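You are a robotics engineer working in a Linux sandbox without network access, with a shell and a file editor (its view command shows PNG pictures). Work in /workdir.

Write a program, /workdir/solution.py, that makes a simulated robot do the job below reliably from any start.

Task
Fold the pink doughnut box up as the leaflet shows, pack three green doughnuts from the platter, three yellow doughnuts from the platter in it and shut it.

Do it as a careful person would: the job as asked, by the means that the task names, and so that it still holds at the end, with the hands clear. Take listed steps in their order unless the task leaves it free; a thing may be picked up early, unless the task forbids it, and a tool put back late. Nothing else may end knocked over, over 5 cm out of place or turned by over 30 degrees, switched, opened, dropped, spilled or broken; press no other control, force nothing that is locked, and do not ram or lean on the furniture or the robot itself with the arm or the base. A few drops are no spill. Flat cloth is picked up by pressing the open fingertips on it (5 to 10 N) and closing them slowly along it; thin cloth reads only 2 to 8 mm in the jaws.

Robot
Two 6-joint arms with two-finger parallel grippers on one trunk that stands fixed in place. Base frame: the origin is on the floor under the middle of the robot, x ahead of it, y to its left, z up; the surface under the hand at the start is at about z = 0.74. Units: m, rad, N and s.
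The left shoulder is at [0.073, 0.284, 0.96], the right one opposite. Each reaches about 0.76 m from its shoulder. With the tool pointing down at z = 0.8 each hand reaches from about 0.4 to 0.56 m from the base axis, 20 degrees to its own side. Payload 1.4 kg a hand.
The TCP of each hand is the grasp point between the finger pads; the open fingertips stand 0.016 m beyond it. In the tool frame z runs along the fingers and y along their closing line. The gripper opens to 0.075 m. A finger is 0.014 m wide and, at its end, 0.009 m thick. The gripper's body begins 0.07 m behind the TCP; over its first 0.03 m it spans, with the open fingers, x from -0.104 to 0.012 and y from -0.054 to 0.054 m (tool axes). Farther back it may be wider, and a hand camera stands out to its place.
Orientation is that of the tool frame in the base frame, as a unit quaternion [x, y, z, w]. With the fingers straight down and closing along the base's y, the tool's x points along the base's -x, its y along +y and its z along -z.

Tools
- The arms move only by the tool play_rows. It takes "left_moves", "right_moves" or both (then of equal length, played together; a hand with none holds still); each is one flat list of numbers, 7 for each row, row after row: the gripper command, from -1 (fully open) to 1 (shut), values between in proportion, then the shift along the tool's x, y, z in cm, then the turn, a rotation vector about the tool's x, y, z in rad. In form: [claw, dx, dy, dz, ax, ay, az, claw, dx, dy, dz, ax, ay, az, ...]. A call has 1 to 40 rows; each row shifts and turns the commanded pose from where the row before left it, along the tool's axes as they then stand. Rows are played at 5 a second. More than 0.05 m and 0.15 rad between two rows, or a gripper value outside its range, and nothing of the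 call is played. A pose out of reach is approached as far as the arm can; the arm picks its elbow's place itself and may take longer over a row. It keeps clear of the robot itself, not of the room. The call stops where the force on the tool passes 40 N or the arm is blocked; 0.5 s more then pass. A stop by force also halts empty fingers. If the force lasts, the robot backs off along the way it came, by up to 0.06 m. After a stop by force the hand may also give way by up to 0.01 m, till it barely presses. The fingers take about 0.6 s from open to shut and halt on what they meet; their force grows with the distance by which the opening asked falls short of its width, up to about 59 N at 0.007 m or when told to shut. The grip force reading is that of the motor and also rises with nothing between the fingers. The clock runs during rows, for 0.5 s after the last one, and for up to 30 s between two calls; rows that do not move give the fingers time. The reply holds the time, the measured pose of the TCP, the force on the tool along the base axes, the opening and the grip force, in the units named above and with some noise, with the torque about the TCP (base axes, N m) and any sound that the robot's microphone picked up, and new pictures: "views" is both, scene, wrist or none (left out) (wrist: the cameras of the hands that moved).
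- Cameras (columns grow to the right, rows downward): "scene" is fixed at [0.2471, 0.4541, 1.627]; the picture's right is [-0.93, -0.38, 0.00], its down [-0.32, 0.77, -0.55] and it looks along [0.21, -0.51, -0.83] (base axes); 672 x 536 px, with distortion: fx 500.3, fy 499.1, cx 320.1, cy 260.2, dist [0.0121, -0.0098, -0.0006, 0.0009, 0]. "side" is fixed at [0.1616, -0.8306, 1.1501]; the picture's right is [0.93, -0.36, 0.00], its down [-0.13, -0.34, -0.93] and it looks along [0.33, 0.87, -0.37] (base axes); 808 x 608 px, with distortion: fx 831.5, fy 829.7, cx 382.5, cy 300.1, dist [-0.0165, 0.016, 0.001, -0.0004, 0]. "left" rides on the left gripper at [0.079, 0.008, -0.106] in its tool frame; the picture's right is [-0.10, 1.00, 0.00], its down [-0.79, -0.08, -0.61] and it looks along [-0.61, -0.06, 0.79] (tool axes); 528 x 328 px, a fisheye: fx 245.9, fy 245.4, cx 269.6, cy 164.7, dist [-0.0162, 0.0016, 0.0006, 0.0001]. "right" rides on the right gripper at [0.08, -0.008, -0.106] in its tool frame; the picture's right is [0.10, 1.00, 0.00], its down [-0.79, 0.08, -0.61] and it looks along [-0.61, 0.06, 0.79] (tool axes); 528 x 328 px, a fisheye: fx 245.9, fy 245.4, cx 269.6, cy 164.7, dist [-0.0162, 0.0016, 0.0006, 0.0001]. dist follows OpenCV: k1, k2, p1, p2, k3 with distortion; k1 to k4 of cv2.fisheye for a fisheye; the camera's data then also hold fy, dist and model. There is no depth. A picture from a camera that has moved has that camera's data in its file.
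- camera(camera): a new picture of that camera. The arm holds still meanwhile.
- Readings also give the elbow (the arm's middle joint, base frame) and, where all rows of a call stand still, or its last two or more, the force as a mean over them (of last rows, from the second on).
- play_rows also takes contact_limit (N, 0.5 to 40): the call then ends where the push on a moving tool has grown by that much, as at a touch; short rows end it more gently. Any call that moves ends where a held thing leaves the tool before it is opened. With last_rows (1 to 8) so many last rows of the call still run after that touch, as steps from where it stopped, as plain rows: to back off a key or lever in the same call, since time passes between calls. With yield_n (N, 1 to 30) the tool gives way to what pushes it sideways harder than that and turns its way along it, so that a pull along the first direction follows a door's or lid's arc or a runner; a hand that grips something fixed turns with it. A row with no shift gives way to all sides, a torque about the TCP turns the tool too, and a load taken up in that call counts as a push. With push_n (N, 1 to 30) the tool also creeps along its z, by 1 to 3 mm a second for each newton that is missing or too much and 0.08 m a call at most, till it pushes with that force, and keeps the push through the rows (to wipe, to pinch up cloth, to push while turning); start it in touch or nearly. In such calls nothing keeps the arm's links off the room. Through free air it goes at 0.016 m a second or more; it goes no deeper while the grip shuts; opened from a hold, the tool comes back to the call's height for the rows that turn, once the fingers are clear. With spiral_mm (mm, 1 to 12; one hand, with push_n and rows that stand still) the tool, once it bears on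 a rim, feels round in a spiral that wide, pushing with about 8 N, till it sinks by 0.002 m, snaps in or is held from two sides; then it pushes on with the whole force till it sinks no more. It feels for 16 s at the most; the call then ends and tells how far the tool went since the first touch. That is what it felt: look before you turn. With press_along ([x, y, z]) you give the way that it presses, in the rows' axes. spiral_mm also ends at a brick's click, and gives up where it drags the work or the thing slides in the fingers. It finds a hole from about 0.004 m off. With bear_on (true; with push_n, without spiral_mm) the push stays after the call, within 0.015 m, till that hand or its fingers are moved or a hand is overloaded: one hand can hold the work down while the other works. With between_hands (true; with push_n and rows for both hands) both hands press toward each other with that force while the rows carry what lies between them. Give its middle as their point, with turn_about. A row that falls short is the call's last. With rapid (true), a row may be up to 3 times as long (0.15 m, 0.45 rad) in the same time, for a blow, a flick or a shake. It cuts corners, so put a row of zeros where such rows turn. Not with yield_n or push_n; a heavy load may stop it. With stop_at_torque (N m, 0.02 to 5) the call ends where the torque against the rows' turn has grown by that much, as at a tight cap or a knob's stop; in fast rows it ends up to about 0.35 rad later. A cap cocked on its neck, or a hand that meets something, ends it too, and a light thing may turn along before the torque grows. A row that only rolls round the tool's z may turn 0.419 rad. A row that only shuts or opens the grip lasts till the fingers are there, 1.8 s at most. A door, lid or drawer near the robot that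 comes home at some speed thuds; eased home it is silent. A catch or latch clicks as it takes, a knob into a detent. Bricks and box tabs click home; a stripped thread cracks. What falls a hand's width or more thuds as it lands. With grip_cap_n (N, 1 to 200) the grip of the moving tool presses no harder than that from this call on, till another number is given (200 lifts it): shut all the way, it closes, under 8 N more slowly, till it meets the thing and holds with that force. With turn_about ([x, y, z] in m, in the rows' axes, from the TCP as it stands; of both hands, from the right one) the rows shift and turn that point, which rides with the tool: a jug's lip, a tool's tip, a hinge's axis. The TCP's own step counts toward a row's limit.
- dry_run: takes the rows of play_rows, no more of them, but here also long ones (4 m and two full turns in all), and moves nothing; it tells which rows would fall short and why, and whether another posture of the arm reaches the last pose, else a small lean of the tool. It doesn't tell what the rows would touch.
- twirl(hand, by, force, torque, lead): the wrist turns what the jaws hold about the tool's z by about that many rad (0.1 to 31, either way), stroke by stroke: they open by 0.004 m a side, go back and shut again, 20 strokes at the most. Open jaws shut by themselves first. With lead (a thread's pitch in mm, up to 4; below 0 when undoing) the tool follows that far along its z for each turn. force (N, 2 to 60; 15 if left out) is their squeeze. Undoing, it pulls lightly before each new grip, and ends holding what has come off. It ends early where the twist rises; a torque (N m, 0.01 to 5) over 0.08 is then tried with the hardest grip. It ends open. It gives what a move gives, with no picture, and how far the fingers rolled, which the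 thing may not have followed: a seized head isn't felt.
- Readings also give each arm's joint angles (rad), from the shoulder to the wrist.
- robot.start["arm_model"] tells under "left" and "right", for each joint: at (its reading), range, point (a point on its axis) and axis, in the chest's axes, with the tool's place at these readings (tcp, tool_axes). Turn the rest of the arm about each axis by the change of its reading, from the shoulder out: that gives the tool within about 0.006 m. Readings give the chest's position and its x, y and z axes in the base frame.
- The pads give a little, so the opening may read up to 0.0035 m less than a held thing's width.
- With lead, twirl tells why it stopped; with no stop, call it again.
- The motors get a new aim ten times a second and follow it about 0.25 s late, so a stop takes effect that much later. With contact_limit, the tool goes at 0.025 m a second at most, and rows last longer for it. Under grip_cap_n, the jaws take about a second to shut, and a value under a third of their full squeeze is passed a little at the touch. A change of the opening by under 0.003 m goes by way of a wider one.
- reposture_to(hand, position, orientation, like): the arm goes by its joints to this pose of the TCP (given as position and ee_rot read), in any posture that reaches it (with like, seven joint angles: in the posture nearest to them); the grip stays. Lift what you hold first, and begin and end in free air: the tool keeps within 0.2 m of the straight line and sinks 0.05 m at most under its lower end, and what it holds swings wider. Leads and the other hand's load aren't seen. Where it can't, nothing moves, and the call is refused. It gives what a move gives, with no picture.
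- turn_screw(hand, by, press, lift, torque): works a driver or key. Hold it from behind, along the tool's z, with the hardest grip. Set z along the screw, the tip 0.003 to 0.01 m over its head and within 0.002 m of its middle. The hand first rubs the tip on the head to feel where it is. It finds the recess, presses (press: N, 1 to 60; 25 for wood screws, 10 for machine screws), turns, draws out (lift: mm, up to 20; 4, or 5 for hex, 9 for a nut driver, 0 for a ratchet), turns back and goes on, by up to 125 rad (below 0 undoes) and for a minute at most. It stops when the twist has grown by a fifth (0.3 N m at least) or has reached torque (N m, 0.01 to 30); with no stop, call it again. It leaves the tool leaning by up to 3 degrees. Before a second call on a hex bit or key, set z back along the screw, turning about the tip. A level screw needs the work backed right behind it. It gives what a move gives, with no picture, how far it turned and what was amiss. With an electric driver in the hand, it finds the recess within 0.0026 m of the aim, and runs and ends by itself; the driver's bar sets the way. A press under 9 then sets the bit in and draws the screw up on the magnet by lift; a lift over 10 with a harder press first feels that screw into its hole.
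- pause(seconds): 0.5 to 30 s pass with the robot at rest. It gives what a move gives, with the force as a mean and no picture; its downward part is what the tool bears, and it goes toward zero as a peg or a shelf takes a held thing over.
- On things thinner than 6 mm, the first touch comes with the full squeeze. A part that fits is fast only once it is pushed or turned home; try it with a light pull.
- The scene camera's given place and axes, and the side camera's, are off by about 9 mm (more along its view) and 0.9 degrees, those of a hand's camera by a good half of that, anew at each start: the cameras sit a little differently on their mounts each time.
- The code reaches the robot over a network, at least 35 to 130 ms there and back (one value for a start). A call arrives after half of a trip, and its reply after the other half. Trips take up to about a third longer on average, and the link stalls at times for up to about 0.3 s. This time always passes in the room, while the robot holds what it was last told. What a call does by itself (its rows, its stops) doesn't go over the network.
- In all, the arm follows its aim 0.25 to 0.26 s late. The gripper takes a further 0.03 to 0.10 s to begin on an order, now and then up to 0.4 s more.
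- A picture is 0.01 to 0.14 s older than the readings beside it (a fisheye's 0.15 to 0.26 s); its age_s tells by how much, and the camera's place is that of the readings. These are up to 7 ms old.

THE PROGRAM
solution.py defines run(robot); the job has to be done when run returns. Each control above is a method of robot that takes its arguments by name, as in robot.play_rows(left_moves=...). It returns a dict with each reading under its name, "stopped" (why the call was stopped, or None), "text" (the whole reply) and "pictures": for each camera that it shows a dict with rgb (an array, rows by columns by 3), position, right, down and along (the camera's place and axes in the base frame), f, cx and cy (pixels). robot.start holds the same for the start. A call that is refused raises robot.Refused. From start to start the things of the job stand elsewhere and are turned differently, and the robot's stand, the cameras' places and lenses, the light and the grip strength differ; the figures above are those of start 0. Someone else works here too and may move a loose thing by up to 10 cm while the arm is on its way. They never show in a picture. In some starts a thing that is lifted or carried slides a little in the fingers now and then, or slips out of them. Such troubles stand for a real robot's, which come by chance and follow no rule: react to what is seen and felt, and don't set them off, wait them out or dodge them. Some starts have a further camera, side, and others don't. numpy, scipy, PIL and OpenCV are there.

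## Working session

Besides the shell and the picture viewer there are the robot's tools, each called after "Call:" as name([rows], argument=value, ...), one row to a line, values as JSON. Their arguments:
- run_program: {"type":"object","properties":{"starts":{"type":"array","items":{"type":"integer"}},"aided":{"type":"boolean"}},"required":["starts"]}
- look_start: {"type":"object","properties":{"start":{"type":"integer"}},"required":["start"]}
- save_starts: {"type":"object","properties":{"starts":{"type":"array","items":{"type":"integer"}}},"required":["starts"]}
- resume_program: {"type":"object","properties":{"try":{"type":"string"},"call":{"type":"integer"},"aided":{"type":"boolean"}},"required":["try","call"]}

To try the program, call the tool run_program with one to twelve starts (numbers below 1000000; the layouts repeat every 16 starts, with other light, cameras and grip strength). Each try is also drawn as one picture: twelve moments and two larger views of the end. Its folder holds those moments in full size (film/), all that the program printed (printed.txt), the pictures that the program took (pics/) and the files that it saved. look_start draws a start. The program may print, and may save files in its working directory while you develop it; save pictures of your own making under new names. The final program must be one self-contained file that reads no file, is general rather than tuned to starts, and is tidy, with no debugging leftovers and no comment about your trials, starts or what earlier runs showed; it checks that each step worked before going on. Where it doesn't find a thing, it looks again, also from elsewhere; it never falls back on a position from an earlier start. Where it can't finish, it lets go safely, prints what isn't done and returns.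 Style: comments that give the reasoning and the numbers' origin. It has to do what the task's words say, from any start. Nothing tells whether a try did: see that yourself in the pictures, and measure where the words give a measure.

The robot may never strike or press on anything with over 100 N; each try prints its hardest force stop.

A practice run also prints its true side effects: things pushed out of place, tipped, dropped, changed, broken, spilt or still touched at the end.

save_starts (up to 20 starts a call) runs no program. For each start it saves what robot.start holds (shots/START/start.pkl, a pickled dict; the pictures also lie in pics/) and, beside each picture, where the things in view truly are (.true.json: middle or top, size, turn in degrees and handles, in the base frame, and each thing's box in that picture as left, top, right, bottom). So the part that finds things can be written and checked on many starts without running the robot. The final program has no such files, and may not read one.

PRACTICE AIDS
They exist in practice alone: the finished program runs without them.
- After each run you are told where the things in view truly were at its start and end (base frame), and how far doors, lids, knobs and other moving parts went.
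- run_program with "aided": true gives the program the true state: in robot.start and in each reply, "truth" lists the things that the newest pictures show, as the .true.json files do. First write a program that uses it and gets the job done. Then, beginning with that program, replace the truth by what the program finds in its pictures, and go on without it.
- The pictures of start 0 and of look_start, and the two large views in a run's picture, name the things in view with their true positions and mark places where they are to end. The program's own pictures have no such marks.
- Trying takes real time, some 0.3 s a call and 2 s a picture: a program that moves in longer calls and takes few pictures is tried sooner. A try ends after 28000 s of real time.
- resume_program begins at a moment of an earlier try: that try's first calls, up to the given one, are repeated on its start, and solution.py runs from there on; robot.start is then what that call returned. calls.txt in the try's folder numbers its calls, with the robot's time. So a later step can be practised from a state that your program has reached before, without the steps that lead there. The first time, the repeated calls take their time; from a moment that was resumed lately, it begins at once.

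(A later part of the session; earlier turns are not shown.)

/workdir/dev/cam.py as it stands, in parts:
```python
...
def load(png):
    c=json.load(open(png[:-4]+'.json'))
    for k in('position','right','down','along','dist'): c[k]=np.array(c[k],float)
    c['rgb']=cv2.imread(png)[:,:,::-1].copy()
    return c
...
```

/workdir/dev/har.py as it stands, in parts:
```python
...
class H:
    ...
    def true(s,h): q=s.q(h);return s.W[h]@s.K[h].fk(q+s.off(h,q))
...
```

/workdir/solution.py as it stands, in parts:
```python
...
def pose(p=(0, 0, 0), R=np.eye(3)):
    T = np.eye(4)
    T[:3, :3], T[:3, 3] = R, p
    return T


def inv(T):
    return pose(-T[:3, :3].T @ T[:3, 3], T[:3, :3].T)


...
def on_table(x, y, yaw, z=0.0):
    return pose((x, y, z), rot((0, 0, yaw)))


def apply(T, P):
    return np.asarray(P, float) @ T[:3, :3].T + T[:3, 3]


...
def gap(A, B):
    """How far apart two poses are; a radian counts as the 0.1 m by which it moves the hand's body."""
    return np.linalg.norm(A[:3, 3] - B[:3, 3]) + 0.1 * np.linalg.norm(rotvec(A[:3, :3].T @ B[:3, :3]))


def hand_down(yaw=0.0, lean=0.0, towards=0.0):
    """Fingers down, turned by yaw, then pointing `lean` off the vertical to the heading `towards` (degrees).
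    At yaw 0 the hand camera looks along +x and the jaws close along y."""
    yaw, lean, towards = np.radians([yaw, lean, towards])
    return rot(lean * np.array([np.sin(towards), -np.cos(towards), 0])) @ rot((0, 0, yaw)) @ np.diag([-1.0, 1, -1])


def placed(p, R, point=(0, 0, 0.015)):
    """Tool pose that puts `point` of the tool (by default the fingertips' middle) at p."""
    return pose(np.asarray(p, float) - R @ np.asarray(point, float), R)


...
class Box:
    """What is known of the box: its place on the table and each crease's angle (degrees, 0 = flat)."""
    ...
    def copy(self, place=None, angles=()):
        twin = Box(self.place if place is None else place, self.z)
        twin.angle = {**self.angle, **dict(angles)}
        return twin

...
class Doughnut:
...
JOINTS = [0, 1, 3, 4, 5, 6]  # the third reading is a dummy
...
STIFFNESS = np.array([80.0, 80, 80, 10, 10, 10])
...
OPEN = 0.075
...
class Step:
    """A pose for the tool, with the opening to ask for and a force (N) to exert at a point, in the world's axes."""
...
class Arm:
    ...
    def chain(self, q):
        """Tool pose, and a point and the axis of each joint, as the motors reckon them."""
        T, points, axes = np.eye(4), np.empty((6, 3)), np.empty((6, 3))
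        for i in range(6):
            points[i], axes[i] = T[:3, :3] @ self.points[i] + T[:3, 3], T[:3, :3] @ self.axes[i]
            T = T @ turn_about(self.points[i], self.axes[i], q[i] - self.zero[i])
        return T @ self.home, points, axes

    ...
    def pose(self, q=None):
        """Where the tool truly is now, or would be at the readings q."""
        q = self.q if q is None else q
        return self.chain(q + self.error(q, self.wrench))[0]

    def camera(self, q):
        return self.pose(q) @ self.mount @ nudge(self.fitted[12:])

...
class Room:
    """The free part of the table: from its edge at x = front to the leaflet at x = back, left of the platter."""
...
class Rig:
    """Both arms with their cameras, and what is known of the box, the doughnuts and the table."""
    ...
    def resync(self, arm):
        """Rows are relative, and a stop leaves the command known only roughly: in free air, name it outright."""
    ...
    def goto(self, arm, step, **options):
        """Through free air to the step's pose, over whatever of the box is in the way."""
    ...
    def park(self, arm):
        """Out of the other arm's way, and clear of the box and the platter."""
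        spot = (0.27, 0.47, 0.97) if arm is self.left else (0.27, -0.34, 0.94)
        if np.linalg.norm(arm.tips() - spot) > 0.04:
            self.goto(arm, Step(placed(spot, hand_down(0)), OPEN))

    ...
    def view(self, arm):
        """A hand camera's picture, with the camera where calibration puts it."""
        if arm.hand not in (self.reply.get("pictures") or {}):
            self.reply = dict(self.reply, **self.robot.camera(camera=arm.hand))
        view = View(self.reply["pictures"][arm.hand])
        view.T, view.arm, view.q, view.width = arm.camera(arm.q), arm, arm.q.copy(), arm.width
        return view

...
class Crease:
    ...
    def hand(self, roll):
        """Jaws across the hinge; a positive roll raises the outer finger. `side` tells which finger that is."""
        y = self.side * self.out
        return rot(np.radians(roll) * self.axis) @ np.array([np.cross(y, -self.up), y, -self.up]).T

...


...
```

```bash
    # Past 138 degrees a side's ears meet the blank, which takes more.
    bend = [clamped(a, force, 0.28 + 0.005 * max(0, a - 138)) for a in np.linspace(90, top, 2 + int((top - 90) / 5))]
    rest = kept(top) + 2
    away = [clamped(a, force / 2, 0.1) for a in np.linspace(top, max(rest, 88), 2 + int((top - 88) / 6))[1:]]
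    away += [s.moved(to) for s in (step(max(rest, 88), max(rest, 88) - 90, CARD, 0), step(rest, 0, 0.03, 0.03, off=(0.013, 0.002)),
                                   step(rest, 0, 0.03, 0.03, off=(0.013, 0.07)))]
    return close, bend, away


def fold(rig, name, top, via=None, to=None, along=0.0):
    arm = rig.left

    def plan(side, drag):
        box = rig.box
        c, there = Crease(box, name, along, side), box.motion(box.place if via is None else via)
        overhang = rig.room.front + 0.02 - (apply(there, c.origin)[0] - drag)
        return fold_steps(c, top, there, drag, box.motion(box.place if to is None else to), max(0.08, overhang))

    # Rolled towards the robot, the wrist only reaches close to it: there the box has to come along.
    for drag in np.arange(0, 0.2, 0.01):
        side, margin = arm.choose((1, -1), lambda side: plan(side, drag)[0][2:3] + plan(side, drag)[1][::-3][::-1])
        if margin > 0.05:
            break
    else:
        raise Failed(f"the {name} is out of reach")
    rig.approach(arm, plan(side, drag)[0][0])
    close, bend, away = plan(side, drag)
    if rig.move(arm, close[1:3]) and rig.move(arm, close[3:], pace=0.02, rest=1) and arm.holds_card():
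        rig.withdraw(arm, away, rig.move(arm, bend, pace=0.02, rest=40))
        # Pressed on the blank, a side's ears are bent back a little.
        ears = {ear: -15 for ear in HINGES if PANELS[ear].parent == name and abs(rig.box.angle[ear]) < 5}
        rig.box = rig.box.copy(to, {name: kept(top), **ears})
    else:
        rig.let_go(arm)
    rig.look(arm, {name: (0, 100)})


def slide(rig, dx):
    """Drag the flat blank under the open fingertips, which grip it better (0.6) than the table does (0.35)."""
    def plan(yaw):
        R, p, shift = hand_down(rig.box.yaw + yaw), apply(rig.box.T, (0, 0, CARD)), np.array([dx, 0, 0])
        press, pull = -6 * UP, 2.3 * unit(shift)
        way = ((0.07 * UP, 0 * UP), (0.008 * UP, 0 * UP), (0, press), (0, press + pull), (shift, press + pull), (shift, press),
               (shift + 0.004 * UP, 0 * UP), (shift + 0.07 * UP, 0 * UP))
        return [Step(placed(p + d, R), 0.06, force, p + d) for d, force in way]

    yaw = pick(rig.left, (0, 90, -90), plan)
    rig.approach(rig.left, plan(yaw)[0])
    steps = plan(yaw)
    rig.withdraw(rig.left, steps[-2:], rig.move(rig.left, steps[1:-2]))
    rig.box.place[0] += dx
    rig.look(rig.left)


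def carry(rig, place, tolerance=0.015, by=None):
    """Pull the box to that place by a side that stands; this also sets that side upright."""
    arm, goal = rig.left, on_table(*place, rig.box.z)

    def plan(option):
        name, side = option
        c, there = Crease(rig.box, name, 0, side), rig.box.motion(place)
        leans = 0.04 * cos(c.angle)

        def step(ask, out=0.0, up=0.0):
            return Step(placed(c.point(out, c.length - 0.022 + up), c.hand(0)), ask)

        return ([step(0.04, leans, 0.06), step(0.04, leans), step(0, leans), step(0, leans / 2), step(0)],
                [step(0, up=0.002), step(0, up=0.002).moved(there), step(0).moved(there)],
                [s.moved(there) for s in (step(0.04, leans / 2), step(0.04, leans), step(0.04, leans, 0.06))])

    def attempt(_):
        # Upright and nearer than 0.27 m, the hand would come too close to the robot's body.
        options = [(name, side) for name in ([by] if by else ["far side", "near side"]) for side in (1, -1)
                   if rig.box.angle[name] > 60 and min(part[0].T[0, 3] for part in plan((name, side))) > 0.27]
        option = pick(arm, options, lambda option: [part[-1] for part in plan(option)])
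        rig.approach(arm, plan(option)[0][0])
        take, pull, away = plan(option)
        if rig.move(arm, take[1:], rest=1) and arm.holds_card() and rig.move(arm, pull):
            rig.withdraw(arm, away)
            rig.box = rig.box.copy(place)
            righted.append(option[0])
        else:
            rig.let_go(arm)
        rig.look(arm)

    righted = [None]
    until(lambda: gap(rig.box.T, goal) < tolerance * (1 + 0.5 * (len(righted) - 1)) and by in righted, attempt, 5,
          "the box could not be moved to where it is worked on")
E
cat > src/h_tray.py <<'E'


# ----------------------------------------------------------------------------- ears and walls

def pin(rig, arm, spot, lean, yaw, towards, push=(0, 0, 0)):
    """Hold the bottom down at that spot with the shut fingers and 13 N. Returns the steps that lift them again."""
    def plan():
        box = rig.box
        R, p = hand_down(box.yaw + yaw, lean, box.yaw + towards), apply(box.T, (*spot, CARD + 0.001 + 0.009 * sin(lean)))
        return [Step(placed(p + 0.09 * UP, R), 0), Step(placed(p + 0.006 * UP, R))] + [
            Step(placed(p, R), None, force, p) for force in (-6 * UP, -9 * UP, box.T[:3, :3] @ push - 13 * UP)]

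    rig.approach(arm, plan()[0])
    steps = plan()
    rig.move(arm, steps[1:])
    return steps[2::-1]


def behind_front(box, x, y, z, lean, push=0.0):
    """The right hand's shut fingers, leaning in over the platter, with their tips' leading edge at that point of the box."""
    R = hand_down(box.yaw, lean, box.yaw + 90)
    return Step(placed(apply(box.T, (x, y, z)), R, (0, 0.0085, 0.015)), 0, push * box.T[:3, 1])


def brace(rig, x):
    """Set the right hand's fingers against the front wall, so that the box can't slide or spin that way.
    Returns the steps that take them away."""
    rig.approach(rig.right, behind_front(rig.box, x, -0.11, 0.09, 35))
    rig.move(rig.right, [behind_front(rig.box, x, y, 0.042, 35) for y in (-0.095, -0.0835)])
    return [behind_front(rig.box, x, -0.1, 0.045, 35), behind_front(rig.box, x, -0.15, 0.11, 35)]


def twist_steps(box, name, side, top, lean, sink=0.0):
    """Grip an ear from above and turn it about its upright crease, while its side leans by `lean`.
    The hand presses down and inwards, so that the table's friction keeps the box from turning along."""
    panel = PANELS[name]
    sx, sy = np.sign(panel.hinge[0]), panel.out[1]
    start, stands, rest = max(-8, box.angle[name]), box.angle[panel.parent], kept(top) + 4

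    def step(angle, lean, ask, force=0.0, lift=0.0, inside=0.055):
        frame = box.copy(angles={name: angle, panel.parent: lean}).frames()[name]
        p = apply(frame, (sx * (0.132 + lift - sink), sy * 0.117, CARD / 2))
        y, z = side * frame[:3, 2], -sx * frame[:3, 0]
        return Step(placed(p, np.array([np.cross(y, z), y, z]).T), ask, -force * UP, apply(box.T, (sx * 0.106, sy * (0.079 - inside), 0)))

    wide = 0.035 + 0.05 * sin(start - box.angle[name])
    take = [step(start, stands, wide, lift=0.058), step(start, stands, wide), step(start, stands, 0)]
    turn = [step(start, lean, 0, 4)] + [step(a, lean, 0, 8) for a in np.linspace(start, top, max(3, int((top - start) / 6.3)))]
    away = [step(rest + (top - rest) * f, lean, 0, 2.4 + 4 * f, inside=0.055 * f * f) for f in np.linspace(1, 0, 10)[1:]]
    away += [step(rest, stands, 0), step(rest, stands, 0.025), step(rest, stands, 0.025, lift=0.063)]
    return take, turn, away


def twist(rig, name, top, prop=None):
    """`prop` is where along the front wall the right hand braces the box meanwhile."""
    arm = rig.left

    def plan(side, **more):
        return twist_steps(rig.box, name, side, top, lean, **more)

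    # A side that leans outwards presses its ear's foot on the blank less, and suits the wrist on the far side.
    for lean in (88,) if "back" in name else (79, 82, 85) if "far" in name else (83,):
        side, margin = arm.choose((1, -1), lambda side: plan(side)[0][1:2] + plan(side)[1][::-5][::-1])
        if margin > 0.06:
            break
    if margin < -0.005:
        raise Failed(f"the {name} is out of reach")
    rig.approach(arm, plan(side)[0][0])
    take, _, _ = plan(side)
    box = rig.box
    free = None if prop is None else brace(rig, prop)
    rig.box = box
    if rig.move(arm, take, rest=3) and arm.holds_card():
        _, turn, away = plan(side, sink=(inv(take[-1].T) @ arm.pose())[2, 3])
        rig.withdraw(arm, away, rig.move(arm, turn, pace=0.02, rest=24))
        rig.box.angle[name] = kept(top)
    else:
        rig.let_go(arm)
    rig.look(arm, {name: (-30, 100)})
    if free:
        rig.move(rig.right, free)


def tilt_steps(box, side, top):
    """Take the tray by its near front ear and rock it forwards, so that the table bends the front wall up."""
    c, near = Crease(box, "front wall", 0, side), Crease(box, "near side")
    p, foot = apply(box.T, (-0.075, -0.079, 0.0265)), c.point(0, -CARD / 2)
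    under = p - UP * (p[2] - foot[2])

    def step(angle, ask, force=0.0, moment=0.0, lift=0.0):
        T = turn_about(foot, c.axis, -np.radians(angle)) @ placed(p + lift * UP, c.hand(0))
        return Step(T, ask, -force * UP, under + c.out * moment / max(force, 1))

    take = [step(0, 0.04, lift=0.061), step(0, 0.04), step(0, 0)]
    rock = [step(a, 0, 7, 0.47 * min(1, a / YIELD)) for a in np.linspace(0, top, 2 + int(top / 4))]
    away = [step(a, 0, 3.5, 0.47 * np.interp(a, (kept(top), top), (0.1, 0.6))) for a in np.linspace(top, 0, 8)[1:]]
    # A side rests anywhere within some 10 degrees: leave this one upright.
    upright = turn_about(near.origin, near.axis, np.radians(9)) @ take[-1].T
    away += [step(0, 0, lift=0.002), Step(upright, 0, -4 * UP, p), Step(upright, 0, -4 * UP, p), Step(upright, 0.025),
             step(0, 0.025, lift=0.061)]
    return take, rock, away


def tilt(rig, top=55):
    arm = rig.left
    side = pick(arm, (1, -1), lambda side: tilt_steps(rig.box, side, top)[1][::7])
    rig.approach(arm, tilt_steps(rig.box, side, top)[0][0])
    take, rock, away = tilt_steps(rig.box, side, top)
    if rig.move(arm, take, rest=3) and arm.holds_card():
        rig.withdraw(arm, away, rig.move(arm, rock, pace=0.02, rest=15))
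        rig.box.angle["front wall"] = kept(top)
    else:
        rig.let_go(arm)
    rig.look(arm, {"front wall": (0, 45)})


def roll_steps(c, pitch):
    """One finger pushes the front wall upright, its flap on over the ears, which are the fulcrum, and down inside."""
    def step(p, roll, width, inward=0.0, down=0.0, back=0.0):
        T = placed(p, c.hand(roll), (0, -c.side * (width / 2 + 0.0045), 0.0115))  # by the middle of the inner finger's end
        return Step(pitched(T, p, pitch) @ pose((0, 0, -back)), width, -inward * c.out - down * c.up, p)

    def wall(angle, width, push=0.0, off=0.0, back=0.0):
        roll = np.interp(angle, (45, 85), (-22, -10))
        p = c.turned(angle, 0.101, -CARD / 2) + (0.005 + off - 0.009 * sin(22 + roll)) * c.out - 0.007 * c.up
        return step(p, roll, width, push, 0.3 * push, back)

    steps = [wall(c.angle, 0, off=0.012, back=0.06), wall(c.angle, 0, off=0.012)]
    steps += [wall(a, 0 if a < 72 else 0.06, np.interp(a, (c.angle, 60, 90), (0, 4, 4.2))) for a in np.linspace(c.angle, 90, 12)]
    # The finger's end is round, 6 mm in radius. It slips unless its force stays within 20 degrees of the flap's normal.
    for a in np.linspace(0, 91, 14):
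        p = c.point(np.interp(a, (60, 90), (-0.002, 0.003)) - 0.045 * sin(a) + 0.0062 * cos(a), 0.049 + 0.045 * cos(a) + 0.0062 * sin(a))
        way, force = a + np.interp(a, (60, 75), (8, 18)), 8.9 * np.interp(a, (0, 25, 70, 90), (0.5, 1, 1.05, 1.1))
        steps.append(step(p, np.interp(a, (0, 90), (-10, -20)), 0.06, force * cos(way), force * sin(way)))
    # Then the jaws close, with the outer finger outside the wall, as the inner one presses the flap down.
    for a in np.linspace(8, 66, 9):
        run = 0.039 * cos(a) + 0.0062 * sin(a)
        p = c.point(np.interp(a, (8, 30, 60, 85), (-0.006, -0.004, -0.004, -0.007)) - run, 0.0485 - 0.039 * sin(a) + 0.0062 * cos(a))
        roll = np.interp(a, (8, 55), (-20, 0))
        width = (0.0085 + run) / cos(roll) - 0.0045 + np.interp(a, (8, 25), (0.004, -0.0005))
        steps.append(step(p, roll, width, np.interp(a, (8, 30, 60), (-3, -2, 3)), np.interp(a, (8, 20, 40, 85), (11, 12, 9, 3))))
        if abs(width - steps[-2].width) < 0.0032:
            steps[-1].width = steps[-2].width
    return steps


def latch_steps(c, pitch, width):
    """Squeeze the doubled wall to that width and drag its inner half down, so that the tabs go into their slots."""
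    def step(width, z, down=0.0):
        T = pitched(c.by_outer(c.point(0.0005, z), 0, width), c.point(0, z), pitch)
        return Step(T, width, -2 * c.out - down * c.up, c.point(0, 0.03))

    return ([step(0.024, 0.012), step(0.024, 0.023), step(width, 0.023)],
            [step(width, 0.023, 10), step(width, 0.016, 16), step(width, 0.008, 18)],
            [step(0.026, 0.014), step(0.026, 0.11)])


def roll(rig):
    arm = rig.right

    def plan(option):
        return roll_steps(Crease(rig.box, "front wall", 0, option[0]), option[1])

    side, pitch = option = pick(arm, [(side, pitch) for side in (1, -1) for pitch in (0, 10, -10)], lambda option: plan(option)[1::7])
    free = pin(rig, rig.left, (0, 0.05), 35, -90, -90, push=(0, -3, 0))
    try:
        rig.approach(arm, plan(option)[0])
        steps, c, clicks = plan(option), Crease(rig.box, "front wall", 0, side), rig.clicks
        # The pauses let the arm, which trails its rows, and the creases catch up.
        done = all(rig.move(arm, steps[a:b], rest=1) for a, b in ((0, 14), (14, 21), (21, 25), (25, 28), (28, 30), (30, None)))
        for width in (0.009, 0.008, 0.0065):
            grip, push, away = latch_steps(c, pitch, width)
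            done = done and rig.clicks < clicks + 2 and rig.move(arm, grip, rest=5) and rig.move(arm, push, rest=5)
        rig.withdraw(arm, away)
    finally:
        rig.move(rig.left, free)
    rig.box.angle.update({"front wall": 90, "wall top": 80, "inner wall": 100})


def seat(rig):
    """Press on the doubled wall, so that both tabs go right home."""
    def plan():
        R, p = hand_down(rig.box.yaw, 10, rig.box.yaw + 90), apply(rig.box.T, (0, -0.079, 0.0525))
        return [Step(placed(p + 0.05 * UP, R), 0), Step(placed(p + 0.005 * UP, R)), Step(placed(p, R), None, -12 * UP, p)]

    rig.approach(rig.right, plan()[0])
    steps = plan()
    rig.move(rig.right, steps[1:], rest=5)
    rig.withdraw(rig.right, steps[1::-1])


# ----------------------------------------------------------------------------- back wall and lid

def lift_steps(box, top):
    """Take the lid by its standing flap and swing it up, keeping it taut: the crease farthest from the hand yields."""
    def step(angle, ask, force=0.0, pull=0.0, lift=0.0):
        c = Crease(box.copy(angles={"back wall": angle}), "lid flap", 0.03)
        T = turn_about(c.origin, c.axis, np.radians(-3 * angle / top)) @ placed(c.point(0, 0.018 + lift), c.hand(0))
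        return Step(T, ask, force * c.up + pull * c.out, c.origin)

    start, rest = box.angle["back wall"], kept(top)
    return ([step(start, 0.04, lift=0.06), step(start, 0.04), step(start, 0)],
            [step(a, 0, 2.1 * min(1, (a - start) / YIELD), 5) for a in np.linspace(start, top, 10)],
            [step(rest + 8, 0, 1, 3), step(rest, 0), step(rest, 0.04), step(rest, 0.04, lift=0.06)])


def lift_back(rig):
    arm = rig.left
    rig.approach(arm, lift_steps(rig.box, 52)[0][0])
    take, swing, away = lift_steps(rig.box, 52)
    if rig.move(arm, take, rest=3) and arm.holds_card():
        rig.withdraw(arm, away, rig.move(arm, swing, rest=20))
        rig.box.angle["back wall"] = 17
    else:
        rig.let_go(arm)
    rig.look(arm, {"back wall": (0, 35)}, drift=0.003)


def shove(box, wall, lid, depth, moment=0.0, off=0.0, lift=0.0):
    """The shut fingers' flank, set upright, pushes level against the lid's end from behind; the tips are `depth` below it."""
    end = Crease(box.copy(angles={"back wall": wall, "lid": lid}), "lid flap").point(0.0015, -0.0015)
    y = box.T[:3, 1]
    T = placed(end + (lift - depth) * UP + off * y, Crease(box, "back wall").hand(-22), (0, -0.009, 0.015))
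    return Step(T, 0, -moment / (end[2] - box.z) * y, end)


def raise_back(rig):
    """Push the back wall upright and hold it there; it then keeps about half of that."""
    arm, box, start = rig.left, rig.box, rig.box.angle["back wall"]
    rig.goto(arm, shove(box, start, 0, 0.026, off=0.02, lift=0.09))
    steps = [shove(box, start, 0, 0.026, off=0.02)]
    steps += [shove(box, a, 0, np.interp(a, (16, 60), (0.026, 0.018)), np.interp(a, (start, start + 30), (0, 0.42)))
              for a in np.linspace(start, 90, 12)]
    done = rig.move(arm, steps + [shove(box, 90, 10, 0.018, 0.4)], rest=25)
    away = [shove(box, a, 0, 0.018, np.interp(a, (55, 90), (0, 0.15))) for a in (85, 70, 55, 45)]
    rig.withdraw(arm, away + [shove(box, 45, 0, 0.018, lift=0.09)], done)
    rig.box.angle["back wall"] = 45
    rig.look(arm, {"back wall": (0, 65)}, drift=0.004)


def on_lid(box, lid, moment, drag=0.0, lift=0.0):
    """The shut fingers' tips push on the lid well short of its end, where they can't buckle it, with the back wall upright."""
    c = Crease(box.copy(angles={"back wall": 90, "lid": lid}), "lid flap")
    short = np.interp(lid, (0, 35), (0.022, 0.036))
    p = c.point(-short, -0.0015)
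    T = placed(p + lift * UP, Crease(box, "back wall").hand(-22), (0, np.interp(lid, (63, 73), (-0.008, 0.008)), 0.0155))
    return Step(T, 0, moment / (0.152 - short) * (c.up - drag * c.out), p)


def shut(rig):
    """The left hand brings back wall and lid over while the right one holds the box, then tucks the flap in behind the wall."""
    left, right = rig.left, rig.right
    free = brace(rig, 0)
    box, start = rig.box, rig.box.angle["back wall"]
    rig.goto(left, shove(box, start - 5, 0, 0.03, off=0.02, lift=0.1))
    upright = [shove(box, start - 5, 0, 0.03, off=0.02)]
    upright += [shove(box, a, 0, 0.022, np.interp(a, (start, 90), (0, 0.2))) for a in np.linspace(start, 90, 5)]
    over = [on_lid(box, a, np.interp(a, (0, 14), (0.15, 0.42)), 0.5 * (a < 42)) for a in range(4, 69, 4)]
    strokes = ((left, upright, 1), (left, over[:5], 1), (left, over[5:10], 1), (left, over[10:14], 1),
               (right, [behind_front(box, 0, y, z, 45) for y, z in ((-0.1, 0.045), (-0.105, 0.08))], 0),
               (left, over[14:], 10),
               (right, [behind_front(box, 0, -0.075, 0.078, 45, 1), behind_front(box, 0, -0.064, 0.076, 45, 3)], 3),
               (left, [on_lid(box, a, 0.42) for a in (72, 76, 80)], 3),
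               (right, [behind_front(box, 0, y, z, 45) for y, z in ((-0.09, 0.08), (-0.16, 0.12))], 0),
               (left, [on_lid(box, 85, 0.42), on_lid(box, 90, 0.5), on_lid(box, 90, 1.1, -0.2)], 50))
    if all(rig.move(arm, steps, rest=rest) for arm, steps, rest in strokes):
        rig.move(left, [on_lid(box, 90, 0.5), on_lid(box, 90, 0), on_lid(box, 90, 0, lift=0.01)])
        rig.withdraw(left, [on_lid(box, 90, 0, lift=0.14)])
    else:
        rig.move(right, free[1:])
        rig.let_go(left)
    rig.box.angle.update({"back wall": 90, "lid": 90})
E
cat > src/i_pack.py <<'E'


# ----------------------------------------------------------------------------- packing
# Two rows of three, clear of the wings and the flap that come down along the walls. The corners come first:
# they are the hardest to get the fingers into.

SLOTS = [(0.065, 0.035), (-0.065, 0.035), (0.065, -0.031), (-0.065, -0.031), (0, 0.035), (0, -0.031)]
WANTED = {"green": 3, "yellow": 3}
GRIP = (0, 0, 0.009)  # of the tool, at a doughnut's middle: the pads then hold it at its widest


def packed(rig):
    """The doughnuts that lie inside the walls."""
    return [d for d in rig.doughnuts if (np.abs(apply(inv(rig.box.T), d.place)[:2]) < (0.09, 0.062)).all()]


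def missing(rig, among):
    return {colour: count - sum(d.colour == colour for d in among) for colour, count in WANTED.items()}


def survey(rig):
    """Look for the doughnuts to the right of the box, and farther afield till all are found."""
    def attempt(k):
        arm, x, y = spots[k]
        rig.park(rig.left if arm is rig.right else rig.right)
        rig.goto(arm, rig.lookout(arm, np.array([x, y, 0]), height=0.19), picture=True)
        rig.see_doughnuts(rig.view(arm))

    x, y = rig.box.place[:2]
    first = (x, y - 0.33) if rig.room.rim is None else rig.room.rim.mean(0)[:2]
    spots = [(rig.right, *first), (rig.right, x, y - 0.15), (rig.right, x + 0.1, y - 0.3), (rig.right, x - 0.1, y - 0.3),
             (rig.right, x, y - 0.5), (rig.left, x + 0.1, y), (rig.left, x - 0.1, y + 0.1)]
    until(lambda: max(missing(rig, rig.doughnuts).values()) <= 0, attempt, len(spots), "not all doughnuts were found")


def holds(rig, arm, place, width, pitch, others):
    """The best way to stand round a doughnut at that place with the hand so pitched: (clearance, orientation) or None."""
    hand, ways = hand_points(width), []
    for yaw in range(-180, 180, 15):
        R = hand_down(yaw, pitch, yaw)
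        points = apply(placed(place, R, GRIP), hand)
        low = points[points[:, 2] < place[2] + 0.004]
        gaps = [rig.box.clearance(points[points[:, 2] > place[2]]).min(), np.linalg.norm(low[:, None] - rig.room.rim, axis=-1).min()]
        ways.append((min(gaps + [d.clearance(points).min() for d in others]), R))
    for clearance, R in sorted(ways, key=lambda way: -way[0])[:14]:
        if arm.margin([Step(placed(place + lift * UP, R, GRIP)) for lift in (0, 0.075)]) > 0.04:
            return clearance, R
    return None


def free_slot(rig, others):
    """The first slot that is not taken, shifted a little away from doughnuts that crowd it."""
    grid = np.stack(np.meshgrid(np.linspace(-0.07, 0.07, 71), np.linspace(-0.034, 0.042, 39), [MIDDLE]), -1).reshape(-1, 3)
    room = np.min([np.linalg.norm(apply(rig.box.T, grid) - d.place, axis=1) for d in others] + [np.ones(len(grid))], axis=0)
    for allowed in (0.012, 1):
        for slot in SLOTS:
            off = np.linalg.norm(grid[:, :2] - slot, axis=1) + 10 * np.maximum(0, 0.06 - room)
            if off.min() < allowed and room[off.argmin()] > 0.055:
                return grid[off.argmin()]
    return None


def pack_one(rig):
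    inside = packed(rig)
    lacking = missing(rig, inside)
    loose = [d for d in rig.doughnuts if d not in inside and lacking[d.colour] > 0]
    slot = free_slot(rig, inside)
    if slot is None:
        # One lies across two slots: put that right first.
        loose = [max(inside, key=lambda d: np.linalg.norm(apply(inv(rig.box.T), d.place)[:2] - SLOTS, axis=1).min())]
        slot = free_slot(rig, [d for d in inside if d not in loose])
    # The hand must lean alike at both ends, or the doughnut would be set down askew.
    plans = []
    for arm in (rig.right, rig.left):
        for pitch in (0, 10, 20, 30):
            there = holds(rig, arm, apply(rig.box.T, slot), 0.064, pitch, [d for d in inside if d not in loose])
            for d in sorted(loose, key=lambda d: -np.linalg.norm(d.place - arm.points[0])) if there else ():
                here = holds(rig, arm, d.place, 0.07, pitch, [other for other in rig.doughnuts if other is not d])
                if here:
                    plans.append((min(here[0], there[0], 0.004) - pitch * 1e-5, arm, d, here[1], there[1]))
                    if here[0] > 0.002:
                        break
        if plans and max(plan[0] for plan in plans) > -0.002:
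            break
    if not plans:
        raise Failed("a doughnut is out of reach")
    _, arm, doughnut, here, there = max(plans, key=lambda plan: plan[0])
    rig.park(rig.left if arm is rig.right else rig.right)

    def step(place, R, lift, width=None):
        return Step(placed(place + lift * UP, R, GRIP), width)

    rig.goto(arm, step(doughnut.place, here, 0.075, 0.07), picture=True)
    rig.see_doughnuts(rig.view(arm))
    near = [d for d in rig.doughnuts if d.colour == doughnut.colour and np.linalg.norm(d.place - doughnut.place) < 0.015]
    if not near:
        raise Again
    place = near[0].place
    # 6 N hold it without denting it.
    done = rig.move(arm, [step(place, here, 0.03)], pace=0.02) and rig.move(arm, [step(place, here, 0)], pace=0.008, rest=1)
    done = done and rig.move(arm, [step(place, here, 0, 0)], rest=6, grip_cap_n=6) and arm.width > 0.04
    rig.doughnuts.remove(near[0])
    done = done and rig.move(arm, [step(place, here, 0.075)], pace=0.02)
    done = done and rig.goto(arm, step(apply(rig.box.T, slot), there, 0.075, 0), picture=True) and arm.width > 0.04
    if done:
        rig.look(arm)
        place = apply(rig.box.T, slot)
        rig.move(arm, [step(place, there, 0.06), step(place, there, 0.025)]) and rig.move(arm, [step(place, there, -0.001)], pace=0.006, rest=1)
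    T = arm.pose()
    rig.move(arm, [Step(T, 0.064)], rest=3, grip_cap_n=200)
    rig.move(arm, [Step(pose((0, 0, max(0.0, rig.box.z + 0.1 - T[2, 3]))) @ T)], pace=0.015, picture=True)
    rig.see_doughnuts(rig.view(arm))


def pack(rig):
    def attempt(_):
        survey(rig)
        if not done():
            pack_one(rig)

    def done():
        return max(missing(rig, packed(rig)).values()) <= 0

    until(done, attempt, 16, "not all doughnuts are in the box")
E
cat > src/j_job.py <<'E'


# ----------------------------------------------------------------------------- the job
# The left arm does most of the folding. Its wrist and the robot's body leave each stroke only a narrow range of places,
# so the box is moved between them; the table's edge, the leaflet and the platter shift those places.

def prepare(rig):
    for _ in range(3):
        views = rig.calibrate()
        if views:
            break
    else:
        raise Failed("the flat box was not found")
    rig.room = Room(views, rig.box)
    survey(rig)
    middle = np.median([d.place for d in rig.doughnuts], axis=0)
    rig.room.add_platter(sorted(rig.doughnuts, key=lambda d: np.linalg.norm(d.place - middle))[:6])
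    rig.park(rig.right)


def stand_up(rig, name, top, least, station=None, **more):
    """Fold a flap that lies flat, till it stands by itself at `least` degrees or more."""
    def attempt(k):
        if station is not None:
            carry(rig, station, 0.022)
        else:
            # The outer finger needs the table under it, and the hand must keep clear of the robot's body.
            finger = Crease(rig.box, name).point(0.069, 0)[0]
            dx = min(max(rig.room.front, 0.227) + 0.005 - finger, rig.room.back - rig.box.edge_points()[:, 0].max())
            if dx > 0.012:
                return slide(rig, dx)
        if rig.box.angle[name] < 15:
            pinch(rig, name, k)
        else:
            fold(rig, name, top, **more)

    until(lambda: rig.box.angle[name] >= least, attempt, 16, f"the {name} does not stand")


def turn_in(rig, name, least, station, **more):
    def attempt(k):
        carry(rig, station)
        twist(rig, name, 146 + 2 * k, **more)

    until(lambda: rig.box.angle[name] >= least, attempt, 5, f"the {name} is not turned in")


def stations(room):
    """Where the box lies for each kind of stroke."""
    # The flat front reaches 0.19 m towards the platter, the half raised one 0.15 m.
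    y, close = max(0.28, room.platter_y + 0.215), max(0.17, room.platter_y + 0.115)
    near = min(max(0.405, room.front + 0.125), room.back - 0.15)  # a near ear is pressed on the table 0.106 m from the middle
    return {"near side": (min(0.405, room.back - 0.165), y, 0), "far side": (min(0.405, room.back - 0.195), y, 0),
            "near front ear": (near, y, 0), "far front ear": (0.365, y + 0.01, 0),
            "tilt": (0.365, y + 0.01, 0) if room.front < 0.275 else (room.front + 0.09, 0.32, 0),
            "roll": (0.37, max(0.19, room.platter_y + 0.15), 0),
            "near back ear": (near, close, 0), "far back ear": (min(near, 0.405), close, 0),
            "near wing": (max(0.405, room.front + 0.172), close, 0), "far wing": (0.38, 0.25, 0),
            "lid": (0.37, max(0.14, room.platter_y + 0.11), 0)}


def fold_sides(rig):
    at = stations(rig.room)
    # The near one first: later the wrist would hit the far one.
    stand_up(rig, "near side", 152, 83, via=at["near side"], to=at["far side"])
    stand_up(rig, "far side", 152, 83, at["far side"], to=at["near front ear"])


def fold_front_ears(rig):
    for name in ("near front ear", "far front ear"):
        turn_in(rig, name, 72, stations(rig.room)[name])


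def lift_front(rig):
    def attempt(_):
        carry(rig, stations(rig.room)["tilt"])
        tilt(rig)

    until(lambda: rig.box.angle["front wall"] > 18, attempt, 4, "the front wall is not raised")


def roll_front(rig):
    def attempt(_):
        carry(rig, stations(rig.room)["roll"], by="far side")
        roll(rig)
        rig.locked |= {"near side", "far side", "near front ear", "far front ear", "front wall", "wall top", "inner wall"}
        rig.box.angle.update(dict.fromkeys(["near side", "far side", "near front ear", "far front ear"], 90))
        rig.park(rig.left)
        seat(rig)
        rig.park(rig.right)

    clicks = rig.clicks
    until(lambda: rig.clicks >= clicks + 2, attempt, 1, "the front wall's tabs have not clicked home")


def fold_back_ears(rig):
    for name, prop in (("near back ear", 0.03), ("far back ear", -0.03)):
        turn_in(rig, name, 78, stations(rig.room)[name], prop=prop)
    rig.park(rig.right)


def crease_lid(rig):
    """Wings and flap can only be got at while the lid lies flat. Left at about 82 and 76 degrees, they still
    find their way in, and then press on the walls hard enough to keep the lid shut."""
    at = stations(rig.room)
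    stand_up(rig, "near wing", 140, 75, at["near wing"])
    stand_up(rig, "far wing", 140, 75, at["far wing"])
    stand_up(rig, "lid flap", 130, 69, at["far wing"], along=-0.02)


def fold_back(rig):
    def attempt(_):
        carry(rig, stations(rig.room)["lid"], 0.02)
        rig.goto(rig.left, lift_steps(rig.box, 52)[0][0])
        free = pin(rig, rig.right, (-0.04, 0), 28, 0, 90)
        try:
            if rig.box.angle["back wall"] < 12:
                lift_back(rig)
            if rig.box.angle["back wall"] >= 12:
                raise_back(rig)
        finally:
            rig.move(rig.right, free)

    until(lambda: rig.box.angle["back wall"] > 33, attempt, 4, "the back wall is not raised")


def shut_lid(rig):
    def attempt(_):
        shut(rig)
        rig.take(rig.robot.pause(seconds=8))
        rig.look(rig.left, {"lid": (30, 95)})

    until(lambda: rig.box.angle["lid"] > 86, attempt, 1, "the lid does not stay shut")


STEPS = (("finding the box and the doughnuts", prepare), ("folding the sides up", fold_sides),
         ("turning the front ears in", fold_front_ears), ("raising the front wall", lift_front),
         ("rolling the front wall over the ears", roll_front), ("turning the back ears in", fold_back_ears),
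         ("creasing the lid's wings and flap", crease_lid), ("raising the back wall", fold_back),
         ("packing the doughnuts", pack), ("shutting the lid", shut_lid))
E
cat > src/z_run.py <<'E'


def run(robot):
    rig = Rig(robot)
    for k, (_, step) in enumerate(STEPS):
        try:
            step(rig)
        except (Failed, robot.Refused) as trouble:
            print(f"Stopped: {trouble}. Not done: {', '.join(name for name, _ in STEPS[k:])}.")
            for arm in (rig.left, rig.right):
                if arm.tips()[2] < TABLE + 0.08:
                    rig.let_go(arm)
            break
    else:
        print("The box is folded, holds three green and three yellow doughnuts, and is shut.")
    rig.park(rig.right)
    rig.park(rig.left)
E
./build.sh; wc -l solution.py
```

```text
1726 solution.py
```

```bash
cd /workdir; ls src; wc -l src/*; cat > dev/dbg.py <<'E'


# ===== development layer =====
import pickle,os,time,traceback
np.set_printoptions(precision=3,suppress=True,linewidth=170)
NAMES={'left side':'near side','right side':'far side','left front ear':'near front ear','right front ear':'far front ear','left back ear':'near back ear','right back ear':'far back ear','left lid wing':'near wing','right lid wing':'far wing'}
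FRONT=[.285,.205,.205,.195,.235,.23,.23,.2,.255,.19,.25,.19,.19,.205,.24,.315];BACK=[.69,.59,.59,.59,.66,.62,.575,.59,.63,.585,.65,.57,.59,.59,.61,.70]
OVERRIDE=True;DUMP=True;PEEK=set()
def start_no(): return int(os.getcwd().split('start')[-1])
def ini(n): return ''.join(w[0] for w in n.split()) if n!='lid' else 'lid'
def mm(v): return str((np.array(v)*1e3).round().astype(int).tolist()).replace(' ','')
def say(*a):
    with open('log.txt','a') as f: print(*a,file=f)
def truth(reply):
    out={}
    for t in reply.get('truth',[]):
        n=t['name'].replace('pink doughnut box ','');n=NAMES.get(n,n)
        if 'now' in t: out[n]=t['now']
        if n=='pink doughnut box': out['box']=np.r_[t['centre'][:2],np.radians(t['yaw'])]
        if n in('green doughnut','yellow doughnut'): out.setdefault('nuts',[]).append((n[0],np.array(t['centre']),t['tilt']))
    return out
def force(a):
    T,points,axes=a.chain(a.q);doubt=np.array([0.5,1.2,1.2,0.08,0.08,0.07]);J=np.cross(axes,apply(T,(0,0,0.015))-points)
    return np.linalg.lstsq(J/doubt[:,None],(a.q-a.command)*STIFFNESS/doubt,rcond=None)[0]
def news(g,t):
    o=''
    for k,v in t.items():
        if k not in('box','nuts') and abs(v-g.last.get(k,0))>1.5: o+=f' {ini(k)}={v:.0f}';g.last[k]=v
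    return o
def log(g,tag,a):
    B=inv(g.box.T);T=B@a.pose();D=B@a.pose(a.aim);tip=apply(T,(0,0,0.015));t=truth(g.reply)
    o=f"    {g.robot.n} {tag} {a.hand[0]}{mm(tip)} e{mm(tip-apply(D,(0,0,0.015)))} F{mm(B[:3,:3]@force(a)/1e3)} w{a.width*1e3:.1f}"
    if 'box' in t and hasattr(g,'bias'): o+=f" box{mm(t['box']+g.bias-g.box.place)}"
    say(o+news(g,t))
class Spy:
    def __init__(s,robot,n=0): s.r=robot;s.n=n;s.start=robot.start;s.Refused=robot.Refused;s.clock=0
    def __getattr__(s,k):
        f=getattr(s.r,k)
        def call(**kw):
            try: r=f(**kw)
            except s.Refused as e: say('  REFUSED',s.n,k,str(e)[:150]);raise
            s.n+=1;s.clock=r.get('clock',s.clock)
            for l in r['text'].split('\n'):
                if l and not l.startswith(('stops so','clock','left_','right_','chest','head','left joints allow','right joints allow','camera','picture','taken')): say('  TXT',s.n,l[:150])
            return r
        return call
G=globals();STACK=[]
_follow=follow
def follow(view,box,loose,ranges,drift):
    g=G['RIG'];b,sh,d=_follow(view,box,loose,ranges,drift);t=truth(g.reply);o='';bad=False
    if DUMP: pickle.dump(dict(pic=dict(g.reply['pictures'][view.arm.hand],rgb=cv2.imencode('.png',view.rgb)[1]),T=view.T,place=box.place,z=box.z,angle=box.angle,loose=loose,ranges=ranges,drift=drift,truth=t,bias=getattr(g,'bias',0),hand=view.arm.hand,width=view.width,mount=view.arm.mount),open(f'look{g.robot.n:03d}.pkl','wb'))
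    if 'box' in t and hasattr(g,'bias'):
        e=b.place-t['box']-g.bias
        if np.linalg.norm(e[:2])>0.006 or abs(e[2])>0.025: o+=' off'+mm(e)
        if OVERRIDE and (np.linalg.norm(e[:2])>0.013 or abs(e[2])>0.06): b.place=t['box']+g.bias;bad=True
    for n in b.angle:
        if n in t and n not in g.locked and (abs(b.angle[n]-t[n])>(2.5 if n in ranges else 6)):
            o+=f' {ini(n)}{b.angle[n]:.0f}/{t[n]:.0f}'
            if OVERRIDE and abs(b.angle[n]-t[n])>(6 if n in ranges else 25): b.angle[n]=t[n];bad=True
    if o or sh<0.6 or any(d[n]>3 for n in ranges): say(f'    look {g.robot.n} {sh:.2f}'+o+''.join(f' d{ini(n)}={d[n]:.0f}' for n in ranges if d[n]>2)+(' OVERRIDE' if bad else ''))
    g.seen=getattr(g,'seen','')+news(g,t)
    return b,sh,d
def traced(name):
    f=G[name]
    def call(g,*a,**k):
        STACK.append(name);n=g.robot.n;g.seen='';o=''
        try: return f(g,*a,**k)
        except Exception as e: o=' '+type(e).__name__;raise
        finally:
            STACK.pop();who=[x for x in a if isinstance(x,str)];seen=g.seen;g.seen=''
            if g.robot.n>n: say(f"  {n} {name} {' '.join(f'{ini(x)}>{g.box.angle[x]:.0f}' for x in who)}{o} at{mm(g.box.place)}{seen}")
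    G[name]=call
for _n in('pinch','fold','slide','carry','twist','tilt','roll','seat','lift_back','raise_back','shut','pack_one'): traced(_n)
_move=Rig.move
def move(g,arm,steps,pace=0.012,**k):
    peek=bool(STACK) and STACK[-1] in PEEK and 'truth' in g.robot.start
    ok=_move(g,arm,steps,pace,**dict(k,picture=True) if peek and k.get('rest',0)>0 else k)
    if peek and k.get('rest',0)>0 or not ok: log(g,STACK[-1] if STACK else '',arm)
    return ok
Rig.move=move
_holds=Arm.holds_card
def holds_card(a):
    if not _holds(a): say(f'    no card w{a.width*1e3:.1f}')
    return _holds(a)
Arm.holds_card=holds_card
_see=Rig.see_doughnuts
def see(g,view,*a):
    _see(g,view,*a);t=truth(g.reply).get('nuts',[]);B=inv(g.box.T)
    if DUMP: pickle.dump(dict(pic=dict(g.reply['pictures'][view.arm.hand],rgb=cv2.imencode('.png',view.rgb)[1]),T=view.T,z=g.box.z,truth=t),open(f'nuts{g.robot.n:03d}.pkl','wb'))
    tb=truth(g.reply).get('box')
    say(f'    nuts {g.robot.n} {len(g.doughnuts)} in',*[d.colour[0]+mm(apply(B,d.place)[:2]) for d in packed(g)],'true',*[] if tb is None else [c+mm(p)+(f't{k}' if k>3 else '') for c,p,k in[(c,apply(inv(on_table(*tb,0.74)),p),k) for c,p,k in t] if abs(p[1])<0.08])
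Rig.see_doughnuts=see
_room=Room.__init__
def room(s,views,box):
    g=G['RIG'];t=truth(g.robot.start);n=start_no()%16
    if DUMP: pickle.dump(dict(views=[dict(rgb=cv2.imencode('.png',v.rgb)[1],T=v.T,focal=v.focal,centre=v.centre,dist=v.dist,width=v.width,mount=v.arm.mount) for v in views],place=box.place,z=box.z),open('room.pkl','wb'))
    t=truth(g.reply) or t
    try: _room(s,views,box)
    except Failed: s.front=s.back=0;s.rim=None
    say(f'  room {s.front:.3f}/{FRONT[n]} {s.back:.3f}/{BACK[n]} misfits',g.misfits.round(1),f'z{box.z:.4f}')
    if OVERRIDE and abs(s.front-FRONT[n])>0.02: s.front=FRONT[n]
    if OVERRIDE and abs(s.back-BACK[n])>0.025: s.back=BACK[n]
Room.__init__=room
_sight=Rig.sight
def sight(g,view):
    ok=_sight(g,view);t=truth(g.reply)
    if 'box' in t: g.bias=g.box.place-t['box']
    return ok
Rig.sight=sight
def save(g,k):
    plain=lambda o:dict(o.__dict__)
    pickle.dump(dict(n=g.robot.n,left=plain(g.left),right=plain(g.right),box=plain(g.box),room=plain(g.room),nuts=[plain(d) for d in g.doughnuts],rest={k:v for k,v in g.__dict__.items() if k not in('left','right','box','room','doughnuts','robot','reply','sightings')}),open(f'state{k}.pkl','wb'))
def make(cls,d): o=cls.__new__(cls);o.__dict__.update(d);return o
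def restore(robot,run,k):
    d=pickle.load(open(f'/workdir/runs/{run}/state{k}.pkl','rb'));g=make(Rig,d['rest']);g.robot=Spy(robot,d['n']);g.reply=dict(robot.start,pictures={})
    g.left,g.right,g.box,g.room,g.doughnuts=make(Arm,d['left']),make(Arm,d['right']),make(Box,d['box']),make(Room,d['room']),[make(Doughnut,x) for x in d['nuts']]
    if robot.start.get('left_joint angles'): g.left.read(robot.start);g.right.read(robot.start)
    return g
def drive(robot,first=0,last=99,run=None):
    if run is None: g=Rig(Spy(robot));g.last={}
    else:
        g=restore(robot,run,first-1);t={}
        for a in(g.left,g.right): a.adrift=True;g.resync(a)
        for cam in('scene','right','left'): t.update(truth(g.robot.camera(camera=cam)))
        if 'box' in t: g.box.place=t['box']+g.bias
        g.box.angle.update({n:t[n] for n in g.box.angle if n in t and n not in g.locked});say('state',mm(g.box.place),{ini(n):round(t[n]) for n in g.box.angle if abs(t.get(n,0))>2})
    G['RIG']=g
    for k,(name,step) in list(enumerate(STEPS))[first:last+1]:
        try: step(g)
        except Exception as e:
            say('FAILED',k,name,repr(e),'' if isinstance(e,Failed) else traceback.format_exc());print('FAILED',k,repr(e));return g
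        save(g,k);say(f'DONE {k} {step.__name__} call {g.robot.n} t{g.robot.clock:.0f} cpu{time.process_time():.0f}')
    g.park(g.right);g.park(g.left);print('ALL DONE');return g
E
cat > build.sh <<'E'
#!/bin/bash
# build.sh exp.py -> solution.py with debug layer ; build.sh -> final
cd /workdir
if [ -n "$1" ]; then cat src/[a-y]_*.py dev/dbg.py $1 > solution.py; else cat src/[a-z]_*.py > solution.py; fi
python3 -m py_compile solution.py
E
cat > exp/x.py <<'E'
PEEK={'roll','shut'}
def run(robot): drive(robot)
E
cat > dev/mock3.py <<'E'
"""offline run against a stand-in robot: catches python errors, checks reach"""
import sys,os,runpy,pickle,json,numpy as np
S=runpy.run_path('/workdir/solution.py');G=S['run'].__globals__;globals().update({k:v for k,v in G.items() if not k.startswith('__')})
n=int(sys.argv[1]);st=pickle.load(open(f'/workdir/shots/{n}/start.pkl','rb'))
things=sum([json.load(open(f'/workdir/shots/{n}/pics/000_{c}.true.json'))['things'] for c in('right','left','scene')],[]);T=truth(dict(truth=things))
class Mock:
    class Refused(Exception): pass
    def __init__(s): s.start=st;s.r=dict(st,text='')
    def play_rows(s,**k):
        for h in('left','right'):
            for r in np.reshape(k.get(h+'_moves',[]),(-1,7)):
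                if np.linalg.norm(r[1:4])>5 or np.linalg.norm(r[4:])>0.15 or abs(r[0])>1: print('MOCK bad row',r)
        s.r['clock']+=0.5+0.2*len(k.get('left_moves') or k['right_moves'])/7
        if STACK[-1:]==['seat']: return dict(s.r,text='heard: click, click')
        return dict(s.r)
    def pause(s,**k): return dict(s.r)
def read(self,reply): self.q=getattr(self,'aim',np.array(st[self.hand+'_joint angles'])[JOINTS]).copy();self.width=max(self.asked,0.055 if STACK[-1:]==['pack_one'] else 0.003);self.squeeze=0
Arm.read=read
def look(g,arm,ranges=(),drift=0):
    for k in ranges:
        if g.box.angle[k]<5: g.box.angle[k]=18
    return True
Rig.look=look
def calibrate(g): g.box=Box(T['box']);g.goto(g.left,Step(placed((0.27,0.3,0.94),hand_down(0)),OPEN));return [1]
Rig.calibrate=calibrate;Rig.view=lambda g,a:a
def room(s,*a): s.front,s.back,s.rim=FRONT[n],BACK[n],None
Room.__init__=room
def see(g,arm):
    if not g.doughnuts: g.doughnuts=[Doughnut({'g':'green','y':'yellow'}[c],np.array(p),1) for c,p in {(c,tuple(p)) for c,p,_ in T['nuts']}];g.all=list(g.doughnuts)
    for d in g.all:
        if d not in g.doughnuts: d.place=apply(arm.pose(),GRIP);d.place[2]=0.755;g.doughnuts.append(d);say('    put',arm.hand,mm(apply(inv(g.box.T),d.place)),'axes',mm(arm.pose()[:3,2]),mm(arm.pose()[:3,0]))
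Rig.see_doughnuts=see
_solve=Arm.solve;_along=Arm.rows_along
def along(a,steps,pace):
    r=_along(a,steps,pace);e=gap(a.pose(a.aim),steps[-1].T)
    if e>0.003: say(f'    MISS {STACK} {e*1e3:.0f}')
    return r
Arm.rows_along=along
os.makedirs(f'/tmp/mock_start{n}',exist_ok=True);os.chdir(f'/tmp/mock_start{n}');open('log.txt','w')
S['run'](Mock())
E
./build.sh exp/x.py; time python3 dev/mock3.py 14; cat /tmp/mock_start14/log.txt
```

```text
a_geom.py
b_box.py
c_view.py
d_arm.py
e_room.py
f_rig.py
g_flap.py
h_tray.py
i_pack.py
j_job.py
z_run.py
  107 src/a_geom.py
  122 src/b_box.py
  276 src/c_view.py
  181 src/d_arm.py
   49 src/e_room.py
  215 src/f_rig.py
  223 src/g_flap.py
  272 src/h_tray.py
  124 src/i_pack.py
  140 src/j_job.py
   17 src/z_run.py
 1726 totalTraceback (most recent call last):
  File "/workdir/dev/mock3.py", line 40, in <module>
    S['run'](Mock())
    ~~~~~~~~^^^^^^^^
  File "/workdir/solution.py", line 1844, in run
    def run(robot): drive(robot)
                    ~~~~~^^^^^^^
  File "/workdir/solution.py", line 1841, in drive
    save(g,k);say(f'DONE {k} {step.__name__} call {g.robot.n} t{g.robot.clock:.0f} cpu{time.process_time():.0f}')
    ~~~~^^^^^
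  File "/workdir/solution.py", line 1821, in save
    pickle.dump(dict(n=g.robot.n,left=plain(g.left),right=plain(g.right),box=plain(g.box),room=plain(g.room),nuts=[plain(d) for d in g.doughnuts],rest={k:v for k,v in g.__dict__.items() if k not in('left','right','box','room','doughnuts','robot','reply','sightings')}),open(f'state{k}.pkl','wb'))
    ~~~~~~~~~~~^^^^^^^^^^^^^^^^^^^^^^^^^^^^^^^^^^^^^^^^^^^^^^^^^^^^^^^^^^^^^^^^^^^^^^^^^^^^^^^^^^^^^^^^^^^^^^^^^^^^^^^^^^^^^^^^^^^^^^^^^^^^^^^^^^^^^^^^^^^^^^^^^^^^^^^^^^^^^^^^^^^^^^^^^^^^^^^^^^^^^^^^^^^^^^^^^^^^^^^^^^^^^^^^^^^^^^^^^^^^^^^^^^^^^^^^^^^^^^^^^^^^^^^^^^^^^^^^^^^^^^^^^^^^^^^^^^^^^^^^^
_pickle.PicklingError: Can't pickle <class '<run_path>.Doughnut'>: import of module '<run_path>' failed

real	0m0.880s
user	0m0.736s
sys	0m0.243s
```

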